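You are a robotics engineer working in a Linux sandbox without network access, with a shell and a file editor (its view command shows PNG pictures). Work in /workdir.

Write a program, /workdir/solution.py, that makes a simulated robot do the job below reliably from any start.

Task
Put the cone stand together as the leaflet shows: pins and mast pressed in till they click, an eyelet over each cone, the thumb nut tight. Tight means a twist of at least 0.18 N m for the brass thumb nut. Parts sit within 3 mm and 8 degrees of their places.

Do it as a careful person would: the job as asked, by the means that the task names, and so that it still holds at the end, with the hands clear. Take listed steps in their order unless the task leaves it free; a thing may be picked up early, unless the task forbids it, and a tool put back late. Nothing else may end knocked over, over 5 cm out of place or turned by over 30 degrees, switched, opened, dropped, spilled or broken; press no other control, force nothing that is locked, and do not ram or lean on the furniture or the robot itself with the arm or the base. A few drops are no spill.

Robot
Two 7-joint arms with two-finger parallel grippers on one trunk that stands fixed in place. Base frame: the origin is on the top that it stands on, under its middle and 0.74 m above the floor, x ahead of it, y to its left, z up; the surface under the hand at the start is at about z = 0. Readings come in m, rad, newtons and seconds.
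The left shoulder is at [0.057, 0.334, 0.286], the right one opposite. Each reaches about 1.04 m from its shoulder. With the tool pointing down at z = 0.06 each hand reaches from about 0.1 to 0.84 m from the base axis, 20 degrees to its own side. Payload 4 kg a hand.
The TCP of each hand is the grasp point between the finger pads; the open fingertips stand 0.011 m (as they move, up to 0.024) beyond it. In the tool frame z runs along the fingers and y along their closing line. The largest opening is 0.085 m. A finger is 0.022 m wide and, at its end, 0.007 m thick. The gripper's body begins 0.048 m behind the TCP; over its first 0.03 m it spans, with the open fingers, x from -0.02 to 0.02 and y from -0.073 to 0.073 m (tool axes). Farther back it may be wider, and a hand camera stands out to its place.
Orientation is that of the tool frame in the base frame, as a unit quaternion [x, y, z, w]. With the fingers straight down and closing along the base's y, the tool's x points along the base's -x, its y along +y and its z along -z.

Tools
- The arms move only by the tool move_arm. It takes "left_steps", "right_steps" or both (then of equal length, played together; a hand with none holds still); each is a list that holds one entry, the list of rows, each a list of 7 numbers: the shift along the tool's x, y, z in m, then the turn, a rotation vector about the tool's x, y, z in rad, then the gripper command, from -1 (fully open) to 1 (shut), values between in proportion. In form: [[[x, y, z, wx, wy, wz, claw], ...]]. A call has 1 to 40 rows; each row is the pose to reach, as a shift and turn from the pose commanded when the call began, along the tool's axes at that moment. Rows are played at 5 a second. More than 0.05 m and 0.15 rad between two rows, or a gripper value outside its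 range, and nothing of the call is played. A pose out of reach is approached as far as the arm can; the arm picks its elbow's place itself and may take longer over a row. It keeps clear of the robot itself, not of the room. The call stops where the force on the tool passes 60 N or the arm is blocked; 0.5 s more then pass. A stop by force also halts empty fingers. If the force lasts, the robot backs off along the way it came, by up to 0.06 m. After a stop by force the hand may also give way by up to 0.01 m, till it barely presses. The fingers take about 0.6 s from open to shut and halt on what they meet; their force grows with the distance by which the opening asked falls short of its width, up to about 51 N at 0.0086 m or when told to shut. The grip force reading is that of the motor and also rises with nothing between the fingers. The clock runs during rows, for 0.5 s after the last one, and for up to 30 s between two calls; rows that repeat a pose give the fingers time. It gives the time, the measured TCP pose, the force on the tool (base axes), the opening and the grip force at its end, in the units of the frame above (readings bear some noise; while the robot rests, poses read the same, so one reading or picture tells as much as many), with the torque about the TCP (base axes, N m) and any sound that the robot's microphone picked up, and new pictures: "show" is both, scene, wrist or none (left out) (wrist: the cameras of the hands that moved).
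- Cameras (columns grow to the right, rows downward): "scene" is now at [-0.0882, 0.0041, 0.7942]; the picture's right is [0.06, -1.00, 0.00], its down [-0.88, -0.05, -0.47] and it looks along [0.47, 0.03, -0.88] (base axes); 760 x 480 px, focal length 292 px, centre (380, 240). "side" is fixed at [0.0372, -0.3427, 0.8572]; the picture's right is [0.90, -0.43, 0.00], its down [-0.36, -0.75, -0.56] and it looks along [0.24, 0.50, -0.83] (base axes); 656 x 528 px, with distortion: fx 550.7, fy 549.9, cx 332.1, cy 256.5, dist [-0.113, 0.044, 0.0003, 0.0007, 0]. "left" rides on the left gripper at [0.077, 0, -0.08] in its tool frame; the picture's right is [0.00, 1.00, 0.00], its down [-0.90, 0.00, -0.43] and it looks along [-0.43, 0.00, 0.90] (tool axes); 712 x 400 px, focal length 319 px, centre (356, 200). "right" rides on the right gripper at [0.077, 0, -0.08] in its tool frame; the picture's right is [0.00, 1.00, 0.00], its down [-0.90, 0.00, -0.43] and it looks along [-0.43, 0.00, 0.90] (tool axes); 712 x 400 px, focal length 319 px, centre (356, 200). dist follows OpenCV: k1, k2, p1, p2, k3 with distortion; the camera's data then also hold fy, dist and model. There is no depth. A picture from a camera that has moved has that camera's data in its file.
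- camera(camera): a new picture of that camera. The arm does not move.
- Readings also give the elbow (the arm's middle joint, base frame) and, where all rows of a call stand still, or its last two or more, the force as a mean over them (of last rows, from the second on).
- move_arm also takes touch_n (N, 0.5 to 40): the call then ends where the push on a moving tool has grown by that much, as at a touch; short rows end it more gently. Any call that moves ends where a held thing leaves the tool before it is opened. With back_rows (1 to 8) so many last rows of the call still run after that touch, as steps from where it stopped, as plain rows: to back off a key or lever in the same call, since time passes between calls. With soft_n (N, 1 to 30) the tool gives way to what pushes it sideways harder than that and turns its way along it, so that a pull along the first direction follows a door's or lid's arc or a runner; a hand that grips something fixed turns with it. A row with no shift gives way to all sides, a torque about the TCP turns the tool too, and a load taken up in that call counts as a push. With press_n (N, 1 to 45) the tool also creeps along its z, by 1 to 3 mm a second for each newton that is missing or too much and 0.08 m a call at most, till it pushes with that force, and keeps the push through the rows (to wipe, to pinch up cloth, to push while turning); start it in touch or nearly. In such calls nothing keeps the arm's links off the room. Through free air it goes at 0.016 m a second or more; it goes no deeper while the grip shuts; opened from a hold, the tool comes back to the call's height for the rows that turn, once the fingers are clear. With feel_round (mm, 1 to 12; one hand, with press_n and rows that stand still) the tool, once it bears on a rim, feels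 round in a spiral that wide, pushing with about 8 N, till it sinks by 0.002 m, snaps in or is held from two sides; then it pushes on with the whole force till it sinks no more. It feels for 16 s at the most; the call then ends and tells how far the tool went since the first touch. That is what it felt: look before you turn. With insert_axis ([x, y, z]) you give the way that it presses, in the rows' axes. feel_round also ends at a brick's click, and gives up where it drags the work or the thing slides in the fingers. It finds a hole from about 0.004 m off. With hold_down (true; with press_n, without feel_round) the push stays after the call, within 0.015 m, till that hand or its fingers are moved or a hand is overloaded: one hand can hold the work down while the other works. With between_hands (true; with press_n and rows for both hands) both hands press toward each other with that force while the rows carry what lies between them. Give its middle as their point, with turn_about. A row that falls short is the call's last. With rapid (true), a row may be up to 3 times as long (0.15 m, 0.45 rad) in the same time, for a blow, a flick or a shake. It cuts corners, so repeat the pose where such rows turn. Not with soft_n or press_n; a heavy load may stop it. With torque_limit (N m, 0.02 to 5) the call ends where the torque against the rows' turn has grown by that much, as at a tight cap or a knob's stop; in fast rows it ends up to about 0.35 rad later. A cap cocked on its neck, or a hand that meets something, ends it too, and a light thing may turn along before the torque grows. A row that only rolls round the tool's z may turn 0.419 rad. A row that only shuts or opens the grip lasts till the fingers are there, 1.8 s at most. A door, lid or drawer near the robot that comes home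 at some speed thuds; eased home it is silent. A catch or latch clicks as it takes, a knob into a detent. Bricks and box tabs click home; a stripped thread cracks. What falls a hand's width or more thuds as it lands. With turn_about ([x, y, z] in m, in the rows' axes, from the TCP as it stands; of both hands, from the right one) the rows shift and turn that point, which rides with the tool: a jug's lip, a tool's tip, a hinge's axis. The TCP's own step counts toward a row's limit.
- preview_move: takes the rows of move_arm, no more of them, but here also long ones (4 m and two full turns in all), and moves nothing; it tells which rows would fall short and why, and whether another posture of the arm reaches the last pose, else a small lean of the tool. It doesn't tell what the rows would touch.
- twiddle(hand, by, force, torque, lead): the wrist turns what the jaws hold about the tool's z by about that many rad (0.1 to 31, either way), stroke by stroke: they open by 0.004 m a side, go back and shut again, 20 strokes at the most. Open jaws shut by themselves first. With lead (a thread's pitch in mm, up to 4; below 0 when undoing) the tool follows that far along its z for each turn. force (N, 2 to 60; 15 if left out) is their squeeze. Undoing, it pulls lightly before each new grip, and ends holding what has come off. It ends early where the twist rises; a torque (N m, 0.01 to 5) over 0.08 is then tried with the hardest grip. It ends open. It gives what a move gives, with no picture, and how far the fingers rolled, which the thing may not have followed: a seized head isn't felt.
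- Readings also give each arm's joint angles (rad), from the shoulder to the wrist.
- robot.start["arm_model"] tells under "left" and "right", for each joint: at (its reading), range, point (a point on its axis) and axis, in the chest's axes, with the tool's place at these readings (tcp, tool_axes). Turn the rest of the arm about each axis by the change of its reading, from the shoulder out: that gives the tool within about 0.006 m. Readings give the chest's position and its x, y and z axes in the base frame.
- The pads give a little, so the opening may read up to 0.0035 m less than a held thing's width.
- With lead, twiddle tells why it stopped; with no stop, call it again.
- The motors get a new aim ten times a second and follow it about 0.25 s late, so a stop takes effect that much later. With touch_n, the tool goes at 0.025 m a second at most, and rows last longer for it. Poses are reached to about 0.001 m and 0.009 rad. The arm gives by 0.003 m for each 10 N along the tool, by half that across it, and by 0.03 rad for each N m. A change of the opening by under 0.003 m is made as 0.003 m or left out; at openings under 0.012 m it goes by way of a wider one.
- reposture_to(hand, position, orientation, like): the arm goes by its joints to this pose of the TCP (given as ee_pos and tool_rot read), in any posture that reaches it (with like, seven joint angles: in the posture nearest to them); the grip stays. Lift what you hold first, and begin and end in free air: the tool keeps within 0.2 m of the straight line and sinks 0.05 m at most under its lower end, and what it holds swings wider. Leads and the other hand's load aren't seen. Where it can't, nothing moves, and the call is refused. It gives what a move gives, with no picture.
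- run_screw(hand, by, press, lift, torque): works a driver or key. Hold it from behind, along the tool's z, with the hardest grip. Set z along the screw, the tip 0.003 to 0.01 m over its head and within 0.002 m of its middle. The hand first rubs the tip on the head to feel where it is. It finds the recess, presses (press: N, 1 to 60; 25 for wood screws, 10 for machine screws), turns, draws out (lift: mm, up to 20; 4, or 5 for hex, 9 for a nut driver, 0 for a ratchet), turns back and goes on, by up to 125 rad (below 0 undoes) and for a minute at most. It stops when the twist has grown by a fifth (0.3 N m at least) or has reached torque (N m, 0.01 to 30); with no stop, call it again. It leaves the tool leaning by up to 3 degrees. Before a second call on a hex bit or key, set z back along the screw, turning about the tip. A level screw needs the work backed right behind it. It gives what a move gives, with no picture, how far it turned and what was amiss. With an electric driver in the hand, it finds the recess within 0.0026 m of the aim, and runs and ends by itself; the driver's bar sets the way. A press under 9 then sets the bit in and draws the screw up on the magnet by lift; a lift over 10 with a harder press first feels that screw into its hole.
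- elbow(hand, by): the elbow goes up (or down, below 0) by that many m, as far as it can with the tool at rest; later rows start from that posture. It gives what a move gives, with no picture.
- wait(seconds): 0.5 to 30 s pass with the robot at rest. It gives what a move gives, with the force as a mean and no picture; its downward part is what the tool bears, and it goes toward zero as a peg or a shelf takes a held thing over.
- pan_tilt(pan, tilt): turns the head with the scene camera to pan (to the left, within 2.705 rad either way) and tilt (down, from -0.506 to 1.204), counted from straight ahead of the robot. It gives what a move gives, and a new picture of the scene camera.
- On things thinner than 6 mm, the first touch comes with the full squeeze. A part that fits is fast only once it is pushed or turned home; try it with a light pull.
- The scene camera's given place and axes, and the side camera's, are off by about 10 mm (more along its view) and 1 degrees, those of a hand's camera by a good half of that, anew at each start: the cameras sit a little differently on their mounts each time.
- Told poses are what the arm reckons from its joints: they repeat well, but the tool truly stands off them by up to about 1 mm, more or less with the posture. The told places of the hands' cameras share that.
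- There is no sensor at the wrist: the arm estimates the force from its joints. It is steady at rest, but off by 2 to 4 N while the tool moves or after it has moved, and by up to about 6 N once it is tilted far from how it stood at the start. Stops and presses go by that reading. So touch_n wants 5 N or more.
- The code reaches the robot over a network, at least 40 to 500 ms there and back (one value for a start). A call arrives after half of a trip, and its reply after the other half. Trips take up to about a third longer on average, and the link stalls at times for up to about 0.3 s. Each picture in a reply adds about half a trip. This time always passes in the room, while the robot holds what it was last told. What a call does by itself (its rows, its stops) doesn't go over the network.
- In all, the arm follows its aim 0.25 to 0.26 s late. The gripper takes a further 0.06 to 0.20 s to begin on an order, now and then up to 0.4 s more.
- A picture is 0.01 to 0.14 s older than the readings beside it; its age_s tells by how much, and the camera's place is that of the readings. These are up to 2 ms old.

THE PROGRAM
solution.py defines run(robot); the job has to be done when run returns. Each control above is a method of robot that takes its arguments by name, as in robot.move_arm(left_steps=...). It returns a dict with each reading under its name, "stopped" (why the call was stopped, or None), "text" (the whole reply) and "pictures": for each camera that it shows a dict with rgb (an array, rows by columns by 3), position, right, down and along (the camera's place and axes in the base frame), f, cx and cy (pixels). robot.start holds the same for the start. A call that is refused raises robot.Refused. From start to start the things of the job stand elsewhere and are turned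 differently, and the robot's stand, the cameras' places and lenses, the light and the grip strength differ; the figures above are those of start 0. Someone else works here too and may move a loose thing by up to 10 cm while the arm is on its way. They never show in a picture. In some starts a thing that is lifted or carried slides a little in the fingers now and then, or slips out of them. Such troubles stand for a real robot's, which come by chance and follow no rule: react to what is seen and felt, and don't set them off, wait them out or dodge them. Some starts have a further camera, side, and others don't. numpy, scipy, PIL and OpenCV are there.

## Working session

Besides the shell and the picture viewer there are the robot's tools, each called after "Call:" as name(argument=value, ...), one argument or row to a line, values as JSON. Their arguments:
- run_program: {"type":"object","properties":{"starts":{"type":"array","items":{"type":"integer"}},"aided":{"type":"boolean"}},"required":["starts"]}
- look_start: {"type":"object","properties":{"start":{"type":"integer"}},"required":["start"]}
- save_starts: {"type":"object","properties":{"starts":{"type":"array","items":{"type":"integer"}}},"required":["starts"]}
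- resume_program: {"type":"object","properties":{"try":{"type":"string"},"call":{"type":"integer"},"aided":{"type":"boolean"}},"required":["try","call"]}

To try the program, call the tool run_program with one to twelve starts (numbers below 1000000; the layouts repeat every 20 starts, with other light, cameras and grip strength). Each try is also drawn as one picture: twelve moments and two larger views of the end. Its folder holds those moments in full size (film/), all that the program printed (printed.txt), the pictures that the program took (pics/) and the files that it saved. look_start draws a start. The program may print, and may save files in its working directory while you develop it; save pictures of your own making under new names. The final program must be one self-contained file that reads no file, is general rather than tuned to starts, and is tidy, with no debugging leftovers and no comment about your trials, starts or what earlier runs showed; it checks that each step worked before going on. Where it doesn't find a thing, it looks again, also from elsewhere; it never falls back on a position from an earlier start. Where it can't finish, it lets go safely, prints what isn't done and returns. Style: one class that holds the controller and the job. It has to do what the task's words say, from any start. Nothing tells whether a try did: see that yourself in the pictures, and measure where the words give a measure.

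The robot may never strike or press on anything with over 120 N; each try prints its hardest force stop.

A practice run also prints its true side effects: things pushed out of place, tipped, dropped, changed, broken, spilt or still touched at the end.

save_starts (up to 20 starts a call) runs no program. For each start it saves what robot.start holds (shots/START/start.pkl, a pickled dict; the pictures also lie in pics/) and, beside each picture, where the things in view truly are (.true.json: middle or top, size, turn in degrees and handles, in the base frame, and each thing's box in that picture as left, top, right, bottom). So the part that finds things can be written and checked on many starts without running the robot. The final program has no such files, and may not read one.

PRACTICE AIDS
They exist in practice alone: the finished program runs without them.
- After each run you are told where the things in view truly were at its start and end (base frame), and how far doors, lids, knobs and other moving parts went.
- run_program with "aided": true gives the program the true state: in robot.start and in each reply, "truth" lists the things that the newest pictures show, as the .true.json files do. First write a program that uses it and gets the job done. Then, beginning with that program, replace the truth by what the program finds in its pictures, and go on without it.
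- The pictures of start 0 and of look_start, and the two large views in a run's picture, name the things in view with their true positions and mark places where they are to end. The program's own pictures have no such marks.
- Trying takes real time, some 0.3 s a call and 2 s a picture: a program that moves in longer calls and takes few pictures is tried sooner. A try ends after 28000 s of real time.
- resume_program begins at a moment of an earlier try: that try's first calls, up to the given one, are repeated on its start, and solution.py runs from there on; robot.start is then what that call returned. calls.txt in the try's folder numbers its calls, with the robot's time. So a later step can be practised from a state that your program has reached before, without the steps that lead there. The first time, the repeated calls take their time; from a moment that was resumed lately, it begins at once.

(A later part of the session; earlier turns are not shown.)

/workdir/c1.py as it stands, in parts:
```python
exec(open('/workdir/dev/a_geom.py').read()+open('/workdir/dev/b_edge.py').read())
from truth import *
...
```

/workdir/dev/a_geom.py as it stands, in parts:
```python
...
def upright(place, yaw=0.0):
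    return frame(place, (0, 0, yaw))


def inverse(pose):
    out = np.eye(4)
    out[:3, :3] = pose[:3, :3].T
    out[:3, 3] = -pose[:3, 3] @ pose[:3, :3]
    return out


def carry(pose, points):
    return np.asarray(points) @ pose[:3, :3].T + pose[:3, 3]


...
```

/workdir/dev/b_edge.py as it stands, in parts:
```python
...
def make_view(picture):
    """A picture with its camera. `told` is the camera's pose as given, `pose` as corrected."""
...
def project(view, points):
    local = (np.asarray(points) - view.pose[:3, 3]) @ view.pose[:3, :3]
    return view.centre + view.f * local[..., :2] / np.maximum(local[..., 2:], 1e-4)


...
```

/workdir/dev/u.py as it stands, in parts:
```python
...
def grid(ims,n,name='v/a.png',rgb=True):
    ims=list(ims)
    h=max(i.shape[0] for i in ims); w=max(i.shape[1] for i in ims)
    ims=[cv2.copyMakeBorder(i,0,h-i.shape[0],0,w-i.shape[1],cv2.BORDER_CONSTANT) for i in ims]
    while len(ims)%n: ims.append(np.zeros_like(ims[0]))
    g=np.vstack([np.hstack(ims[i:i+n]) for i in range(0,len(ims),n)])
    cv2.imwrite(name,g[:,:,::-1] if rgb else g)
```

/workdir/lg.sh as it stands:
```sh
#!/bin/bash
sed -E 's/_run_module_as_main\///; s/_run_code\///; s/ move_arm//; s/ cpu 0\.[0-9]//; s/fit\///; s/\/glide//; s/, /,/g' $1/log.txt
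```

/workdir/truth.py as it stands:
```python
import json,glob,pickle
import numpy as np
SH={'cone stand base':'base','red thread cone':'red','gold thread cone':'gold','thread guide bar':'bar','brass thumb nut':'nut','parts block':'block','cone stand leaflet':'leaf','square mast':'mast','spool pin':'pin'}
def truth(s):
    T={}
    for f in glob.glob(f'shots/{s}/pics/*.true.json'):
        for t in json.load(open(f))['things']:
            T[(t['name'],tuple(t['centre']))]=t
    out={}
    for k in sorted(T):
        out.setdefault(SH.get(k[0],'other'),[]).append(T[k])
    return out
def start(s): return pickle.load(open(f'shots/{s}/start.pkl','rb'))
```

```bash
cd /workdir; echo "== 6 mast"; ./lg.sh runs/010_start6 | awk '$3>=212 && $3<=226 && $2=="t"' | cut -c1-170; echo "== 6 nut"; ./lg.sh runs/010_start6 | tail -9 | cut -c1-420; echo "== 7"; ./lg.sh runs/010_start7 | tail -9 | cut -c1-420; echo "== 8"; ./lg.sh runs/010_start8 | awk '$3>=122 && $3<=137 && $2=="t"' | cut -c1-150;  echo "== 0"; ./lg.sh runs/009_start0 | awk '$3>=442 && $3<=466 && $2=="t"' | cut -c1-150
```

```text
== 6 mast
108 t 213 pick/lower r {'touch_n': 10} [0.4049,0.0595,0.1486] w 0.034 F [-1.0,0.5,2.0] Mz 0.2  
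109 t 215 pick/set_fingers r  [0.4049,0.0595,0.1489] w 0.0121 F [-0.9,0.5,2.5] Mz 0.18  
110 t 217 pick r  [0.4053,0.0593,0.2041] w 0.0121 F [0.4,0.4,-1.4] Mz 0.05  
111 t 218 line_up/travel/reach r  [0.4051,0.0593,0.234] w 0.0121 F [-1.7,0.0,-2.4] Mz -0.02  
112 t 221 line_up/travel reposture_to r  [0.2444,-0.1368,0.2762] w 0.0121 F [0.6,2.9,-0.9] Mz 0.08 dq 0.07 q [0.733,-0.051,-0.065,2.014,-0.007,1.182,1.042] 
113 t 222 line_up/travel/reach r  [0.2443,-0.1369,0.2155] w 0.0121 F [-1.1,1.2,0.9] Mz 0.11  
115 t 223 line_up/reach r  [0.2434,-0.1364,0.2037] w 0.0121 F [-1.2,0.4,0.8] Mz 0.16  
117 t 226 set_in/sink/press r {'press_n': 7} [0.2437,-0.1359,0.1953] w 0.0121 F [0.0,0.3,2.2] Mz 0.23  
== 6 nut
169 t 329 pick/close_in/reach r  [0.4177,-0.4086,0.0649] w 0.0508 F [0.1,1.2,1.8] Mz 0.18  
170 shot 40 right pick/close_in/look
171 t 332 pick/lower r {'touch_n': 10} [0.4179,-0.4081,0.0301] w 0.0508 F [-1.1,1.1,2.5] Mz 0.14  
172 t 334 pick/set_fingers r  [0.4181,-0.4082,0.0303] w 0.0248 F [-0.9,1.0,2.7] Mz 0.14  
173 t 336 pick r  [0.4178,-0.408,0.0854] w 0.0248 F [-1.1,0.7,-2.3] Mz 0.11  
174 t 339 line_up/travel reposture_to r  [0.3961,-0.2502,0.1951] w 0.0 F [0.1,1.0,-0.2] Mz 0.05 dq 0.90 q [0.246,0.225,0.017,2.0,-0.002,0.911,0.129] heard: thud | stopped (right hand): the held thing left the tool; the commanded pose is now the measured one
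175 shot 41 scene 
176 shot 42 left 
177 shot 43 right 
== 7
56 t 117 let_go/set_fingers l  [0.327,0.0374,0.0499] w 0.0283 F [0.4,-1.4,2.1] Mz 0.06  
57 t 119 let_go/reach l  [0.3265,0.037,0.1297] w 0.0283 F [0.2,-1.0,0.7] Mz 0.02  
58 shot 14 left confirm/look
59 t 132 pick/make_room/travel reposture_to r  [0.2183,-0.1882,0.4128] w 0.0852 F [-0.1,0.8,0.0] Mz -0.1 dq 0.06 q [0.663,-0.241,-0.045,1.723,-0.009,1.658,-2.335] 
60 t 133 pick/make_room/travel reposture_to r  [0.2275,-0.2367,0.4418] w 0.0852 F [1.8,0.1,0.1] Mz 0.09 dq 0.20 q [0.456,-0.265,-0.026,1.646,-0.01,1.782,-2.325] the right upper arm leant on something,up to 54 N | hardest press of base,trunk or arm so far: 53 N | stops so far: 1 | stopped (right hand): the arm was blocked (upper arm on something outside); the commanded pose is now the measured one
61 t 134 pick/make_room/travel/reach r  [0.2257,-0.248,0.4308] w 0.0852 F [0.4,0.2,0.2] Mz 0.02  the right upper arm leant on something,up to 67 N | hardest press of base,trunk or arm so far: 65 N | stops so far: 2 | stopped in row 3 (right hand): the arm was blocked (upper arm on something outside); the commanded pose is now the measured one
62 shot 15 scene 
63 shot 16 left 
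64 shot 17 right 
== 8
56 t 122 let_go/reach r  [0.3419,0.1839,0.1322] w 0.0284 F [0.1,1.2,-0.2] Mz -0.39  
57 t 123 let_go/reach r  [0.3417,0.1838,0.1337] w 0.0284 F [-0.2,1.7,0.4] Mz -0.42  
59 t 125 pick/close_in/set_fingers r  [0.3417,0.1837,0.1334] w 0.0624 F [-0.2,1.7,0.4] Mz -0.42  
60 t 127 pick/close_in/travel reposture_to r  [0.3579,0.0535,0.1633] w 0.0624 F [-2.6,1.7,1.4] Mz -0.2 dq 0.02 q [0.894,0.555,-0.023,1.588,0.016,0.998
62 t 129 pick/close_in/reach r  [0.3574,0.054,0.1016] w 0.0624 F [-2.2,-0.5,2.0] Mz -0.24  
64 t 131 pick/close_in/travel/reach r  [0.3571,0.0538,0.1319] w 0.0624 F [-1.0,0.3,1.8] Mz -0.23  
65 t 133 pick/close_in/travel reposture_to r  [0.352,-0.0112,0.1633] w 0.0624 F [0.6,0.0,1.1] Mz -0.14 dq 0.00 q [0.826,0.449,-0.002,1.778,0.003,0.911
67 t 134 pick/close_in/reach r  [0.3518,-0.0111,0.1012] w 0.0624 F [-0.8,1.6,1.3] Mz -0.08  
== 0
218 t 442 let_go/set_fingers l  [0.2413,0.0179,0.2074] w 0.044 F [-1.8,2.6,0.3] Mz 0.1  
219 t 443 let_go/reach l  [0.241,0.0187,0.238] w 0.044 F [-1.4,0.9,-1.5] Mz -0.02  
221 t 445 pick/close_in/set_fingers l  [0.2409,0.0188,0.2376] w 0.0508 F [-1.3,0.8,-1.5] Mz -0.02  
222 t 446 pick/close_in/travel/reach l  [0.241,0.0185,0.268] w 0.0508 F [-2.0,0.1,-1.2] Mz -0.09  
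223 t 451 pick/close_in/travel reposture_to l  [0.3166,-0.0401,0.2501] w 0.0508 F [-2.3,1.1,0.9] Mz 0.0 dq 0.02 q [0.976,0.384,0.016,1.566,-0.003,1.19
224 t 453 pick/close_in/travel/reach l  [0.3172,-0.0399,0.1508] w 0.0508 F [-0.5,1.4,0.0] Mz 0.03  
226 t 455 pick/close_in/reach l  [0.3163,-0.0397,0.0647] w 0.0508 F [-0.6,1.4,-0.2] Mz 0.07  
227 t 456 pick/close_in/reach l  [0.3176,-0.0397,0.0658] w 0.0508 F [-1.0,1.4,-0.5] Mz -0.02  
228 t 457 pick/close_in/reach l  [0.3163,-0.0409,0.0649] w 0.0508 F [-1.2,1.1,-0.3] Mz 0.0  
230 t 460 pick/close_in/travel/reach l  [0.3167,-0.0409,0.1651] w 0.0508 F [-1.7,1.9,-0.3] Mz -0.08  
231 t 461 pick/close_in/travel reposture_to l  [0.2786,-0.0889,0.1501] w 0.0508 F [-2.7,1.0,-1.3] Mz 0.04 dq 0.01 q [1.082,0.548,-0.012,1.655,0.012,0.
233 t 463 pick/close_in/reach l  [0.2791,-0.0891,0.0651] w 0.0508 F [-0.3,1.2,-0.1] Mz 0.03  
235 t 466 pick/lower l {'touch_n': 10} [0.2791,-0.0892,0.0303] w 0.0508 F [-1.4,0.2,-1.1] Mz 0.04  
```

```bash
cd /workdir; cat > ds.py <<'E'
"""Saved pictures of runs."""
import glob,pickle,cv2,numpy as np
def load(f):
    s=pickle.load(open(f,'rb'));s['pic']['rgb']=cv2.imdecode(s['pic']['rgb'],1);s['file']=f;return s
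def files(run): return sorted(glob.glob(f'{run}/shot*.pkl'))
E
python3 - <<'E'
from ds import *
from dev.u import grid
F=files('runs/010_start6')
S=[load(f) for f in F]
for i,s in enumerate(S):
    if 'line_up' in s['tag'] and len(s['done'])==4: m=i;break
print([ (t['name'],t['centre'],t['tilt'],t['foot_top_z']) for s in S[-3:] for t in s['truth'] if 'nut' in t['name']])
print([ (t['name'],t['centre'],t['tilt'],t['foot_top_z']) for t in S[m]['truth'] if 'mast' in t['name']])
grid([S[m]['pic']['rgb'],S[m+1]['pic']['rgb'],S[-3]['pic']['rgb'][:400,:712],S[-2]['pic']['rgb']],2)
E
```

```text
[('brass thumb nut', [0.397, -0.255, 0.009], 0, [0.0, 0.017]), ('brass thumb nut', [0.397, -0.255, 0.009], 0, [0.0, 0.017]), ('brass thumb nut', [0.397, -0.255, 0.009], 0, [0.0, 0.017])]
[('square mast', [0.244, -0.138, 0.147], 0, [0.054, 0.239])]
```

View /workdir/v/a.png

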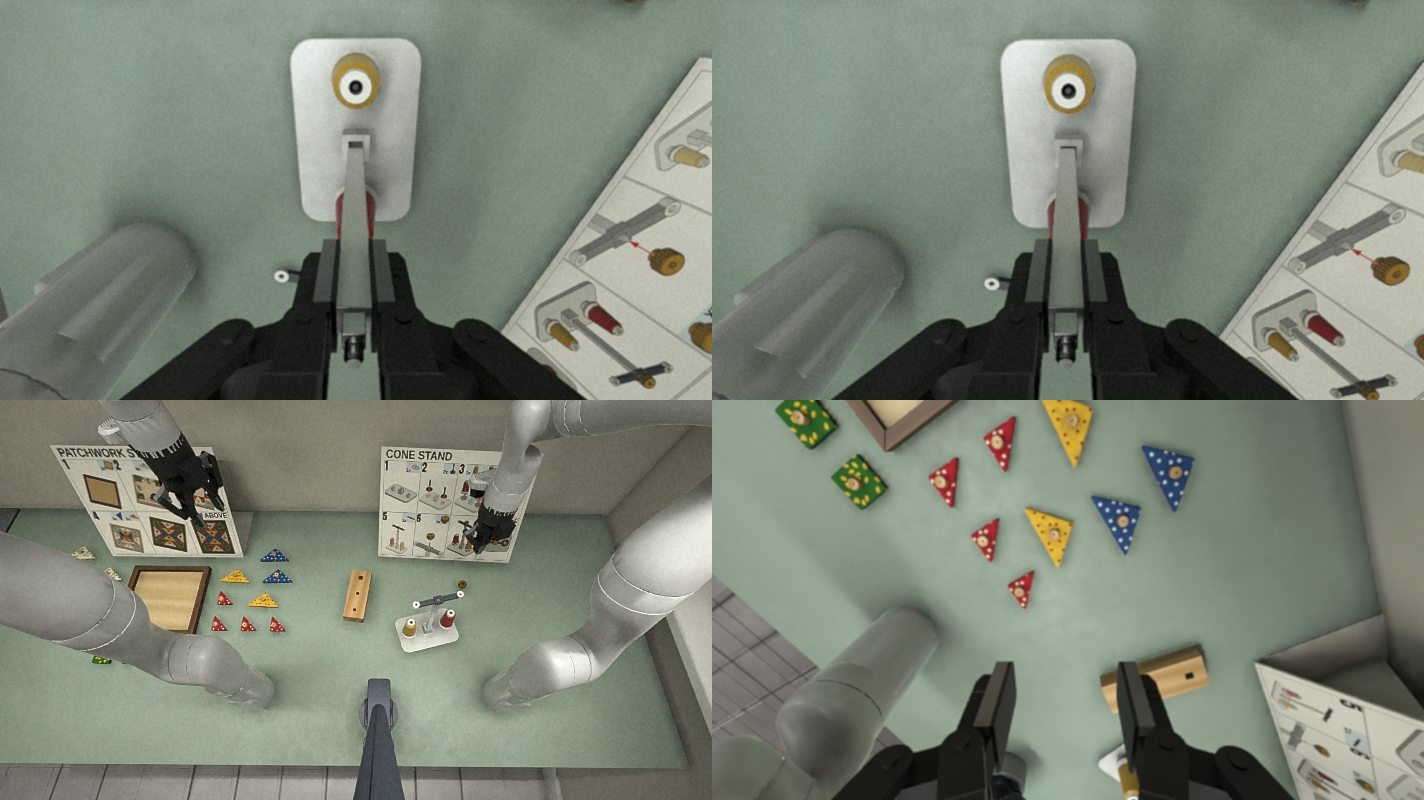

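```bash
cd /workdir; python3 - <<'E'
exec(open('/workdir/dev/a_geom.py').read()+open('/workdir/dev/b_edge.py').read())
from dev.u import grid
from truth import *
ims=[]
for s in (0,1,4,7,9,11,15,17,5):
    d=start(s);v=make_view(d['pictures']['scene']);t=truth(s)['leaf'][0]
    L=upright((*t['centre'][:2],0),np.radians(-135 if t['yaw']<-120 else -90))
    sh=carry(inverse(L),np.array([.06,-.33,0]))
    im=np.clip(v.rgb*1.3,0,255).astype(np.uint8)
    for dd,col in((.15,(255,0,0)),(.2,(0,255,0)),(.25,(0,0,255))):
        p=project(v,carry(L,[(sh[0]+dd,y,0) for y in(.15,-.45)]))
        cv2.line(im,tuple(p[0].astype(int)),tuple(p[1].astype(int)),col,1)
    for y,col in((.0965,(255,255,0)),(.13,(0,255,255))):
        p=project(v,carry(L,[(x,y,0) for x in(.2,sh[0]+.4)]))
        cv2.line(im,tuple(p[0].astype(int)),tuple(p[1].astype(int)),col,1)
    cv2.putText(im,f"{s} {sh[0]:.2f} {sh[1]:.2f}",(385,470),0,.7,(255,255,0),2)
    ims.append(im[150:480,380:760])
grid(ims,3)
E
```

```text
(no output)
```

View /workdir/v/a.png

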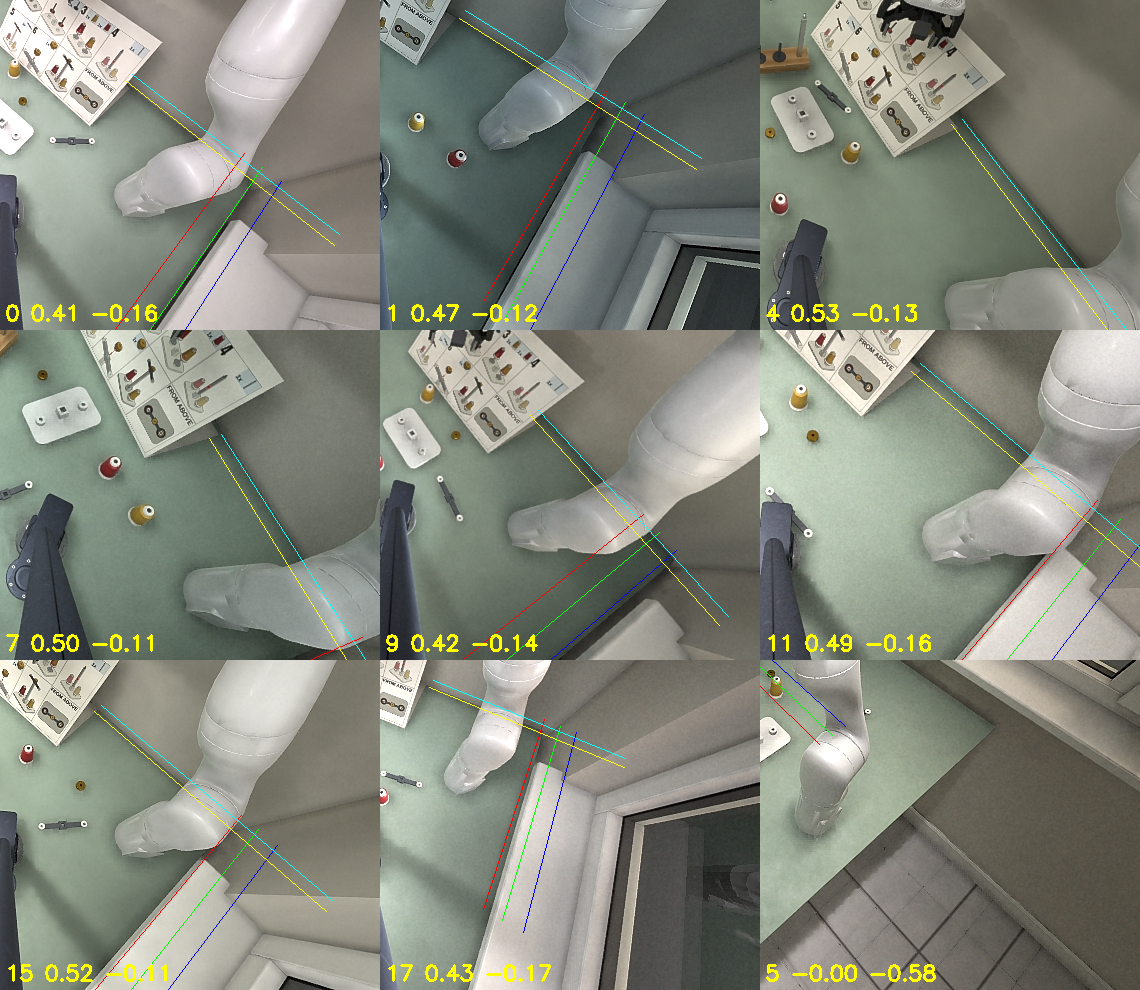

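```bash
cd /workdir && ls -la . dev && cat mk.sh && cat dev/a_geom.py dev/b_parts.py
```

```text
.:
total 140
drwxr-xr-x  9 agent agent  4096 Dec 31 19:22 .
drwxr-xr-x 22 root  root   4096 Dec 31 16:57 ..
drwxr-xr-x  2 agent agent  4096 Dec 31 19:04 __pycache__
-rw-r--r--  1 agent agent  2516 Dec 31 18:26 c1.py
drwxr-xr-x  2 agent agent  4096 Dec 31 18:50 dev
-rw-r--r--  1 agent agent   240 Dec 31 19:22 ds.py
-rw-r--r--  1 agent agent  2670 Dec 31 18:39 fake.py
-rw-r--r--  1 agent agent  1159 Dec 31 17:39 lay.py
-rwxr-xr-x  1 agent agent   143 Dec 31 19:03 lg.sh
-rw-r--r--  1 agent agent   268 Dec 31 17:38 lst.py
-rw-r--r--  1 agent agent  1054 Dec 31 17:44 m1.py
-rw-r--r--  1 agent agent  1034 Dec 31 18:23 m2.py
-rw-r--r--  1 agent agent  2092 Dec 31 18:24 m3.py
-rw-r--r--  1 agent agent  1659 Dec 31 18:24 m4.py
-rwxr-xr-x  1 agent agent   493 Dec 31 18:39 mk.sh
drwxr-xr-x  2 agent agent  4096 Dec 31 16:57 pics
drwxr-xr-x 19 agent agent  4096 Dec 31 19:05 runs
drwxr-xr-x 22 agent agent  4096 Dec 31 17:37 shots
-rw-r--r--  1 agent agent 47224 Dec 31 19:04 solution.py
drwxr-xr-x  3 agent agent  4096 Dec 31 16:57 start0
-rw-r--r--  1 agent agent   905 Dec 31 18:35 t_arm.py
-rw-r--r--  1 agent agent   613 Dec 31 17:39 truth.py
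drwxr-xr-x  2 agent agent  4096 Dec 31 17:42 v

dev:
total 96
drwxr-xr-x 2 agent agent  4096 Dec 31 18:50 .
drwxr-xr-x 9 agent agent  4096 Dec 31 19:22 ..
-rw-r--r-- 1 agent agent  4740 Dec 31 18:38 a_geom.py
-rw-r--r-- 1 agent agent  5288 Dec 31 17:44 b_edge.py
-rw-r--r-- 1 agent agent  3911 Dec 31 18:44 b_parts.py
-rw-r--r-- 1 agent agent  7197 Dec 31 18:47 c_arm.py
-rw-r--r-- 1 agent agent 11660 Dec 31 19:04 e_motion.py
-rw-r--r-- 1 agent agent  3942 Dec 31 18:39 f_look.py
-rw-r--r-- 1 agent agent  9905 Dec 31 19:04 g_job.py
-rw-r--r-- 1 agent agent  4502 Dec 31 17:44 meas.py
-rw-r--r-- 1 agent agent  2957 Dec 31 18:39 stub.py
-rw-r--r-- 1 agent agent  2912 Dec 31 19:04 tail_dev.py
-rw-r--r-- 1 agent agent   703 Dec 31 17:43 u.py
-rw-r--r-- 1 agent agent  2720 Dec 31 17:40 x0.py
-rw-r--r-- 1 agent agent  7378 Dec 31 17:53 x_assembly.py
#!/bin/bash
# usage: mk.sh stub|dev|final
cd /workdir/dev
case $1 in
stub) cat a_geom.py b_parts.py c_arm.py e_motion.py f_look.py g_job.py stub.py tail_dev.py > ../solution.py;;
dev) cat a_geom.py b_parts.py c_arm.py d_sight.py e_motion.py f_see.py f_look.py g_job.py tail_dev.py > ../solution.py;;
final) cat head.py a_geom.py b_parts.py c_arm.py d_sight.py e_motion.py f_see.py f_look.py g_job.py tail.py > ../solution.py;;
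esac
python3 -m py_compile ../solution.py && wc -l ../solution.py
from types import SimpleNamespace as Rec

import cv2
import numpy as np
from scipy.spatial.transform import Rotation

MM = 0.001
UP = np.array([0.0, 0.0, 1.0])


# ---------------------------------------------------------------- poses (4 x 4 matrices)

def frame(place=(0, 0, 0), turn=(0, 0, 0)):
    """Pose from a position and a rotation vector."""
    pose = np.eye(4)
    pose[:3, :3] = cv2.Rodrigues(np.array(turn, float))[0]
    pose[:3, 3] = place
    return pose


def upright(place, yaw=0.0):
    return frame(place, (0, 0, yaw))


def inverse(pose):
    out = np.eye(4)
    out[:3, :3] = pose[:3, :3].T
    out[:3, 3] = -pose[:3, 3] @ pose[:3, :3]
    return out


def carry(pose, points):
    return np.asarray(points) @ pose[:3, :3].T + pose[:3, 3]


def shifted(pose, by):
    """The pose moved along the base's axes."""
    out = pose.copy()
    out[:3, 3] += by
    return out


def turn_of(matrix):
    return Rotation.from_matrix(matrix[:3, :3]).as_rotvec()


def heading(pose):
    return np.arctan2(pose[1, 0] - pose[0, 1], pose[0, 0] + pose[1, 1])


def lean(pose):
    return np.arccos(np.clip(pose[2, 2], -1, 1))


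def distance(first, second, level=False):
    """How far apart two poses are; a turn counts as at a lever of 0.08 m."""
    change = (second[:3, 3] - first[:3, 3])[:2 if level else 3]
    return np.hypot(norm(change), 0.08 * norm(turn_of(inverse(first) @ second)))


def wrap(angle, period=2 * np.pi):
    return (angle + period / 2) % period - period / 2


def unit(vector):
    return vector / np.maximum(np.linalg.norm(vector, axis=-1, keepdims=True), 1e-12)


def norm(vector):
    return np.linalg.norm(vector, axis=-1)


# ---------------------------------------------------------------- shapes (drawn in mm)

def ring(radius, x=0.0, sides=32):
    angle = np.arange(sides) * 2 * np.pi / sides
    return np.c_[x + radius * np.cos(angle), radius * np.sin(angle)]


def oblong(length, width, x=0.0, y=0.0, corner=0.0):
    signs = np.array([(1, 1), (-1, 1), (-1, -1), (1, -1)])
    points = signs * [length / 2 - corner, width / 2 - corner] + [x, y]
    if not corner:
        return points
    angle = (np.arange(4)[:, None] + np.linspace(0, 1, 7)) * np.pi / 2
    return (points[:, None] + corner * np.stack([np.cos(angle), np.sin(angle)], -1)).reshape(-1, 2)


def piece(foot, z0, z1, top=None, trust=(0, 0, 0), step=2.5):
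    """A convex solid between two outlines. trust weighs its lower, side and upper edges.

    An edge sample is: point, direction, the normals of its two faces, weight, is a crease.
    """
    low = np.c_[foot, np.full(len(foot), z0)] * MM
    high = np.c_[foot if top is None else top, np.full(len(foot), z1)] * MM
    walls = unit(np.cross(np.roll(low, -1, 0) - low, high - low))
    normals = np.vstack([walls, UP, -UP])
    planes = np.c_[normals, (normals * np.vstack([low, high[0], low[0]])).sum(1)]
    samples = []
    for i, wall in enumerate(walls):
        j = (i + 1) % len(walls)
        for a, b, other, weight, crease in ((low[i], low[j], -UP, trust[0], True),
                                            (low[i], high[i], walls[i - 1], trust[1], len(walls) == 4),
                                            (high[i], high[j], UP, trust[2], True)):
            count = max(1, round(norm(b - a) / (step * MM))) if weight else 0
            for t in (np.arange(count) + 0.5) / max(count, 1):
                samples.append(np.r_[a + t * (b - a), unit(b - a), wall, other, weight, crease])
    return Rec(planes=planes, corners=np.vstack([low, high]), edges=np.reshape(samples, (-1, 14)))


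def mouth(outline, z, trust=1.0, step=1.5):
    """The rim of a hole: edges without a solid."""
    edges = piece(outline, z - 1, z, trust=(0, 0, trust), step=step).edges
    edges[:, 6:9] = UP
    return Rec(planes=None, corners=None, edges=edges)


def shape(*pieces):
    solids = [p for p in pieces if p.planes is not None]
    corners = np.vstack([p.corners for p in solids])
    middle = (corners.min(0) + corners.max(0)) / 2
    return Rec(edges=np.vstack([p.edges for p in pieces]), solids=solids, corners=corners,
               middle=middle, radius=norm(corners - middle).max())


def hidden(points, eye, body, margin=-0.3 * MM):
    """Which points the body hides from the eye; all in the body's frame."""
    out = np.zeros(len(points), bool)
    for solid in body.solids:
        normals, offsets = solid.planes[:, :3], solid.planes[:, 3] + margin
        gap = offsets - normals @ eye
        slope = (points - eye) @ normals.T
        slope[np.abs(slope) < 1e-12] = 1e-12
        cross = gap / slope
        enter = np.where(slope < 0, cross, 0).max(1)
        leave = np.where(slope > 0, cross, 1).min(1)
        out |= enter < leave
    return out


# ---------------------------------------------------------------- the parts, each with its foot at z = 0

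BASE = shape(piece(oblong(170, 110, corner=20), 0, 10, trust=(0.3, 0, 1), step=4),
             piece(oblong(24, 24), 10, 35, trust=(0.2, 0.2, 0.5)), mouth(oblong(12.4, 12.4), 35),
             *[piece(ring(11, x), 10, 22, trust=(0.2, 0.2, 0.2)) for x in (-55, 55)],
             *[mouth(ring(4.1, x, 20), 22) for x in (-55, 55)])
BLOCK = shape(piece(oblong(160, 60), 0, 32, trust=(0.5, 0.5, 1), step=3))
PIN = shape(piece(ring(4, sides=16), 0, 11, trust=(1, 1, 0), step=1.5), piece(ring(19, sides=48), 11, 14, trust=(1, 0, 1)),
            piece(ring(4, sides=16), 14, 68, trust=(0, 1, 0)),
            piece(ring(4, sides=16), 68, 71, ring(2, sides=16), trust=(0, 0.5, 0.5)))
MAST = shape(piece(oblong(12, 12), 0, 170.5, trust=(1, 1, 1)), piece(oblong(7.5, 7.5), 170.5, 178.5, trust=(0, 1, 1), step=1.5),
             piece(ring(3, sides=16), 178.5, 186, trust=(0, 1, 1), step=1.5))
CONE = shape(piece(ring(21), 0, 2, trust=(0.5, 0, 0.5)), piece(ring(19), 5.5, 56, ring(14.5), trust=(1, 1, 0.3)),
             piece(ring(14.5), 56, 59, ring(12)), piece(ring(10), 59, 66, trust=(1, 1, 1)), mouth(ring(4.5), 66))
BAR = shape(piece(oblong(102, 12), 0, 8, trust=(0.5, 0, 1)), piece(oblong(20, 20), 0, 9, trust=(0.5, 0.5, 1)),
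            mouth(oblong(8.2, 8.2), 9), *[piece(ring(8, x), 0, 8.5, trust=(0.2, 0.2, 1)) for x in (-55, 55)],
            *[mouth(ring(2.7, x, 16), 8.5) for x in (-55, 55)])
NUT = shape(piece(ring(7), 0, 7), piece(ring(12.5), 7, 16, trust=(0.3, 0.5, 0)),
            piece(ring(12.5), 16, 17, ring(11.7), trust=(0, 0, 1)), mouth(ring(3, sides=16), 17))
LEAFLET = shape(piece(oblong(420, 193), 0, 265, oblong(420, 1, y=56.5), trust=(0.5, 1, 1), step=10))
# In the leaflet's frame: the wall behind it, and the leaflet with the strip beside it where others stand.
WALL = shape(piece(oblong(4000, 200, y=185), 0, 1500),
             piece(oblong(1440, 200, x=-500), 0, 272, oblong(1440, 50, x=-500, y=75)))
TABLE = shape(piece(oblong(4000, 4000), -200, 0))
HEAD_POST = shape(piece(ring(46, sides=12), 0, 90), piece(oblong(190, 52, x=-37), 88, 125),
                  piece(oblong(34, 28, x=-3), 125, 760, oblong(34, 28, x=-150)),
                  piece(oblong(140, 180, x=-120), 740, 880))


def loose(body, colour, sides, width, tips, entry, seat, along=0, clicks=False):
    """A part to fit, in mm. sides: how many turns about its axis look alike; width: what the fingers
    close on; tips: the fingertips' height on it; entry and seat: the height of its foot where it
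    meets its counterpart and where it ends; along: its place on the base's long axis."""
    return Rec(body=body, colour=colour, sides=sides, width=width * MM, opening=(1.3 * width + 18) * MM, tips=tips * MM,
               entry=entry * MM, seat=upright((along * MM, 0, seat * MM)), clicks=clicks)


ROUND = 24
STEPS = {
    "first pin": loose(PIN, "dark", ROUND, width=8, tips=16, entry=23, seat=12, along=-55, clicks=True),
    "second pin": loose(PIN, "dark", ROUND, width=8, tips=16, entry=23, seat=12, along=55, clicks=True),
    "red cone": loose(CONE, "red", ROUND, width=34, tips=20, entry=83, seat=26, along=-55),
    "gold cone": loose(CONE, "gold", ROUND, width=34, tips=20, entry=83, seat=26, along=55),
    "mast": loose(MAST, "steel", 4, width=12, tips=116, entry=35, seat=11, clicks=True),
    "guide bar": loose(BAR, "dark", 2, width=20, tips=1.5, entry=197, seat=181.5),
    "thumb nut": loose(NUT, "gold", ROUND, width=25, tips=6, entry=197, seat=190.5),
}
PARTS = {"base": Rec(body=BASE, colour="white", sides=2), "block": Rec(body=BLOCK, colour="wood", sides=1),
         "leaflet": Rec(body=LEAFLET, colour="paper", sides=1), **STEPS}
IN_BLOCK = {"first pin": upright((-55 * MM, 0, 21 * MM)), "second pin": upright((0, 0, 21 * MM)),
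            "mast": upright((55 * MM, 0, 8 * MM))}
```

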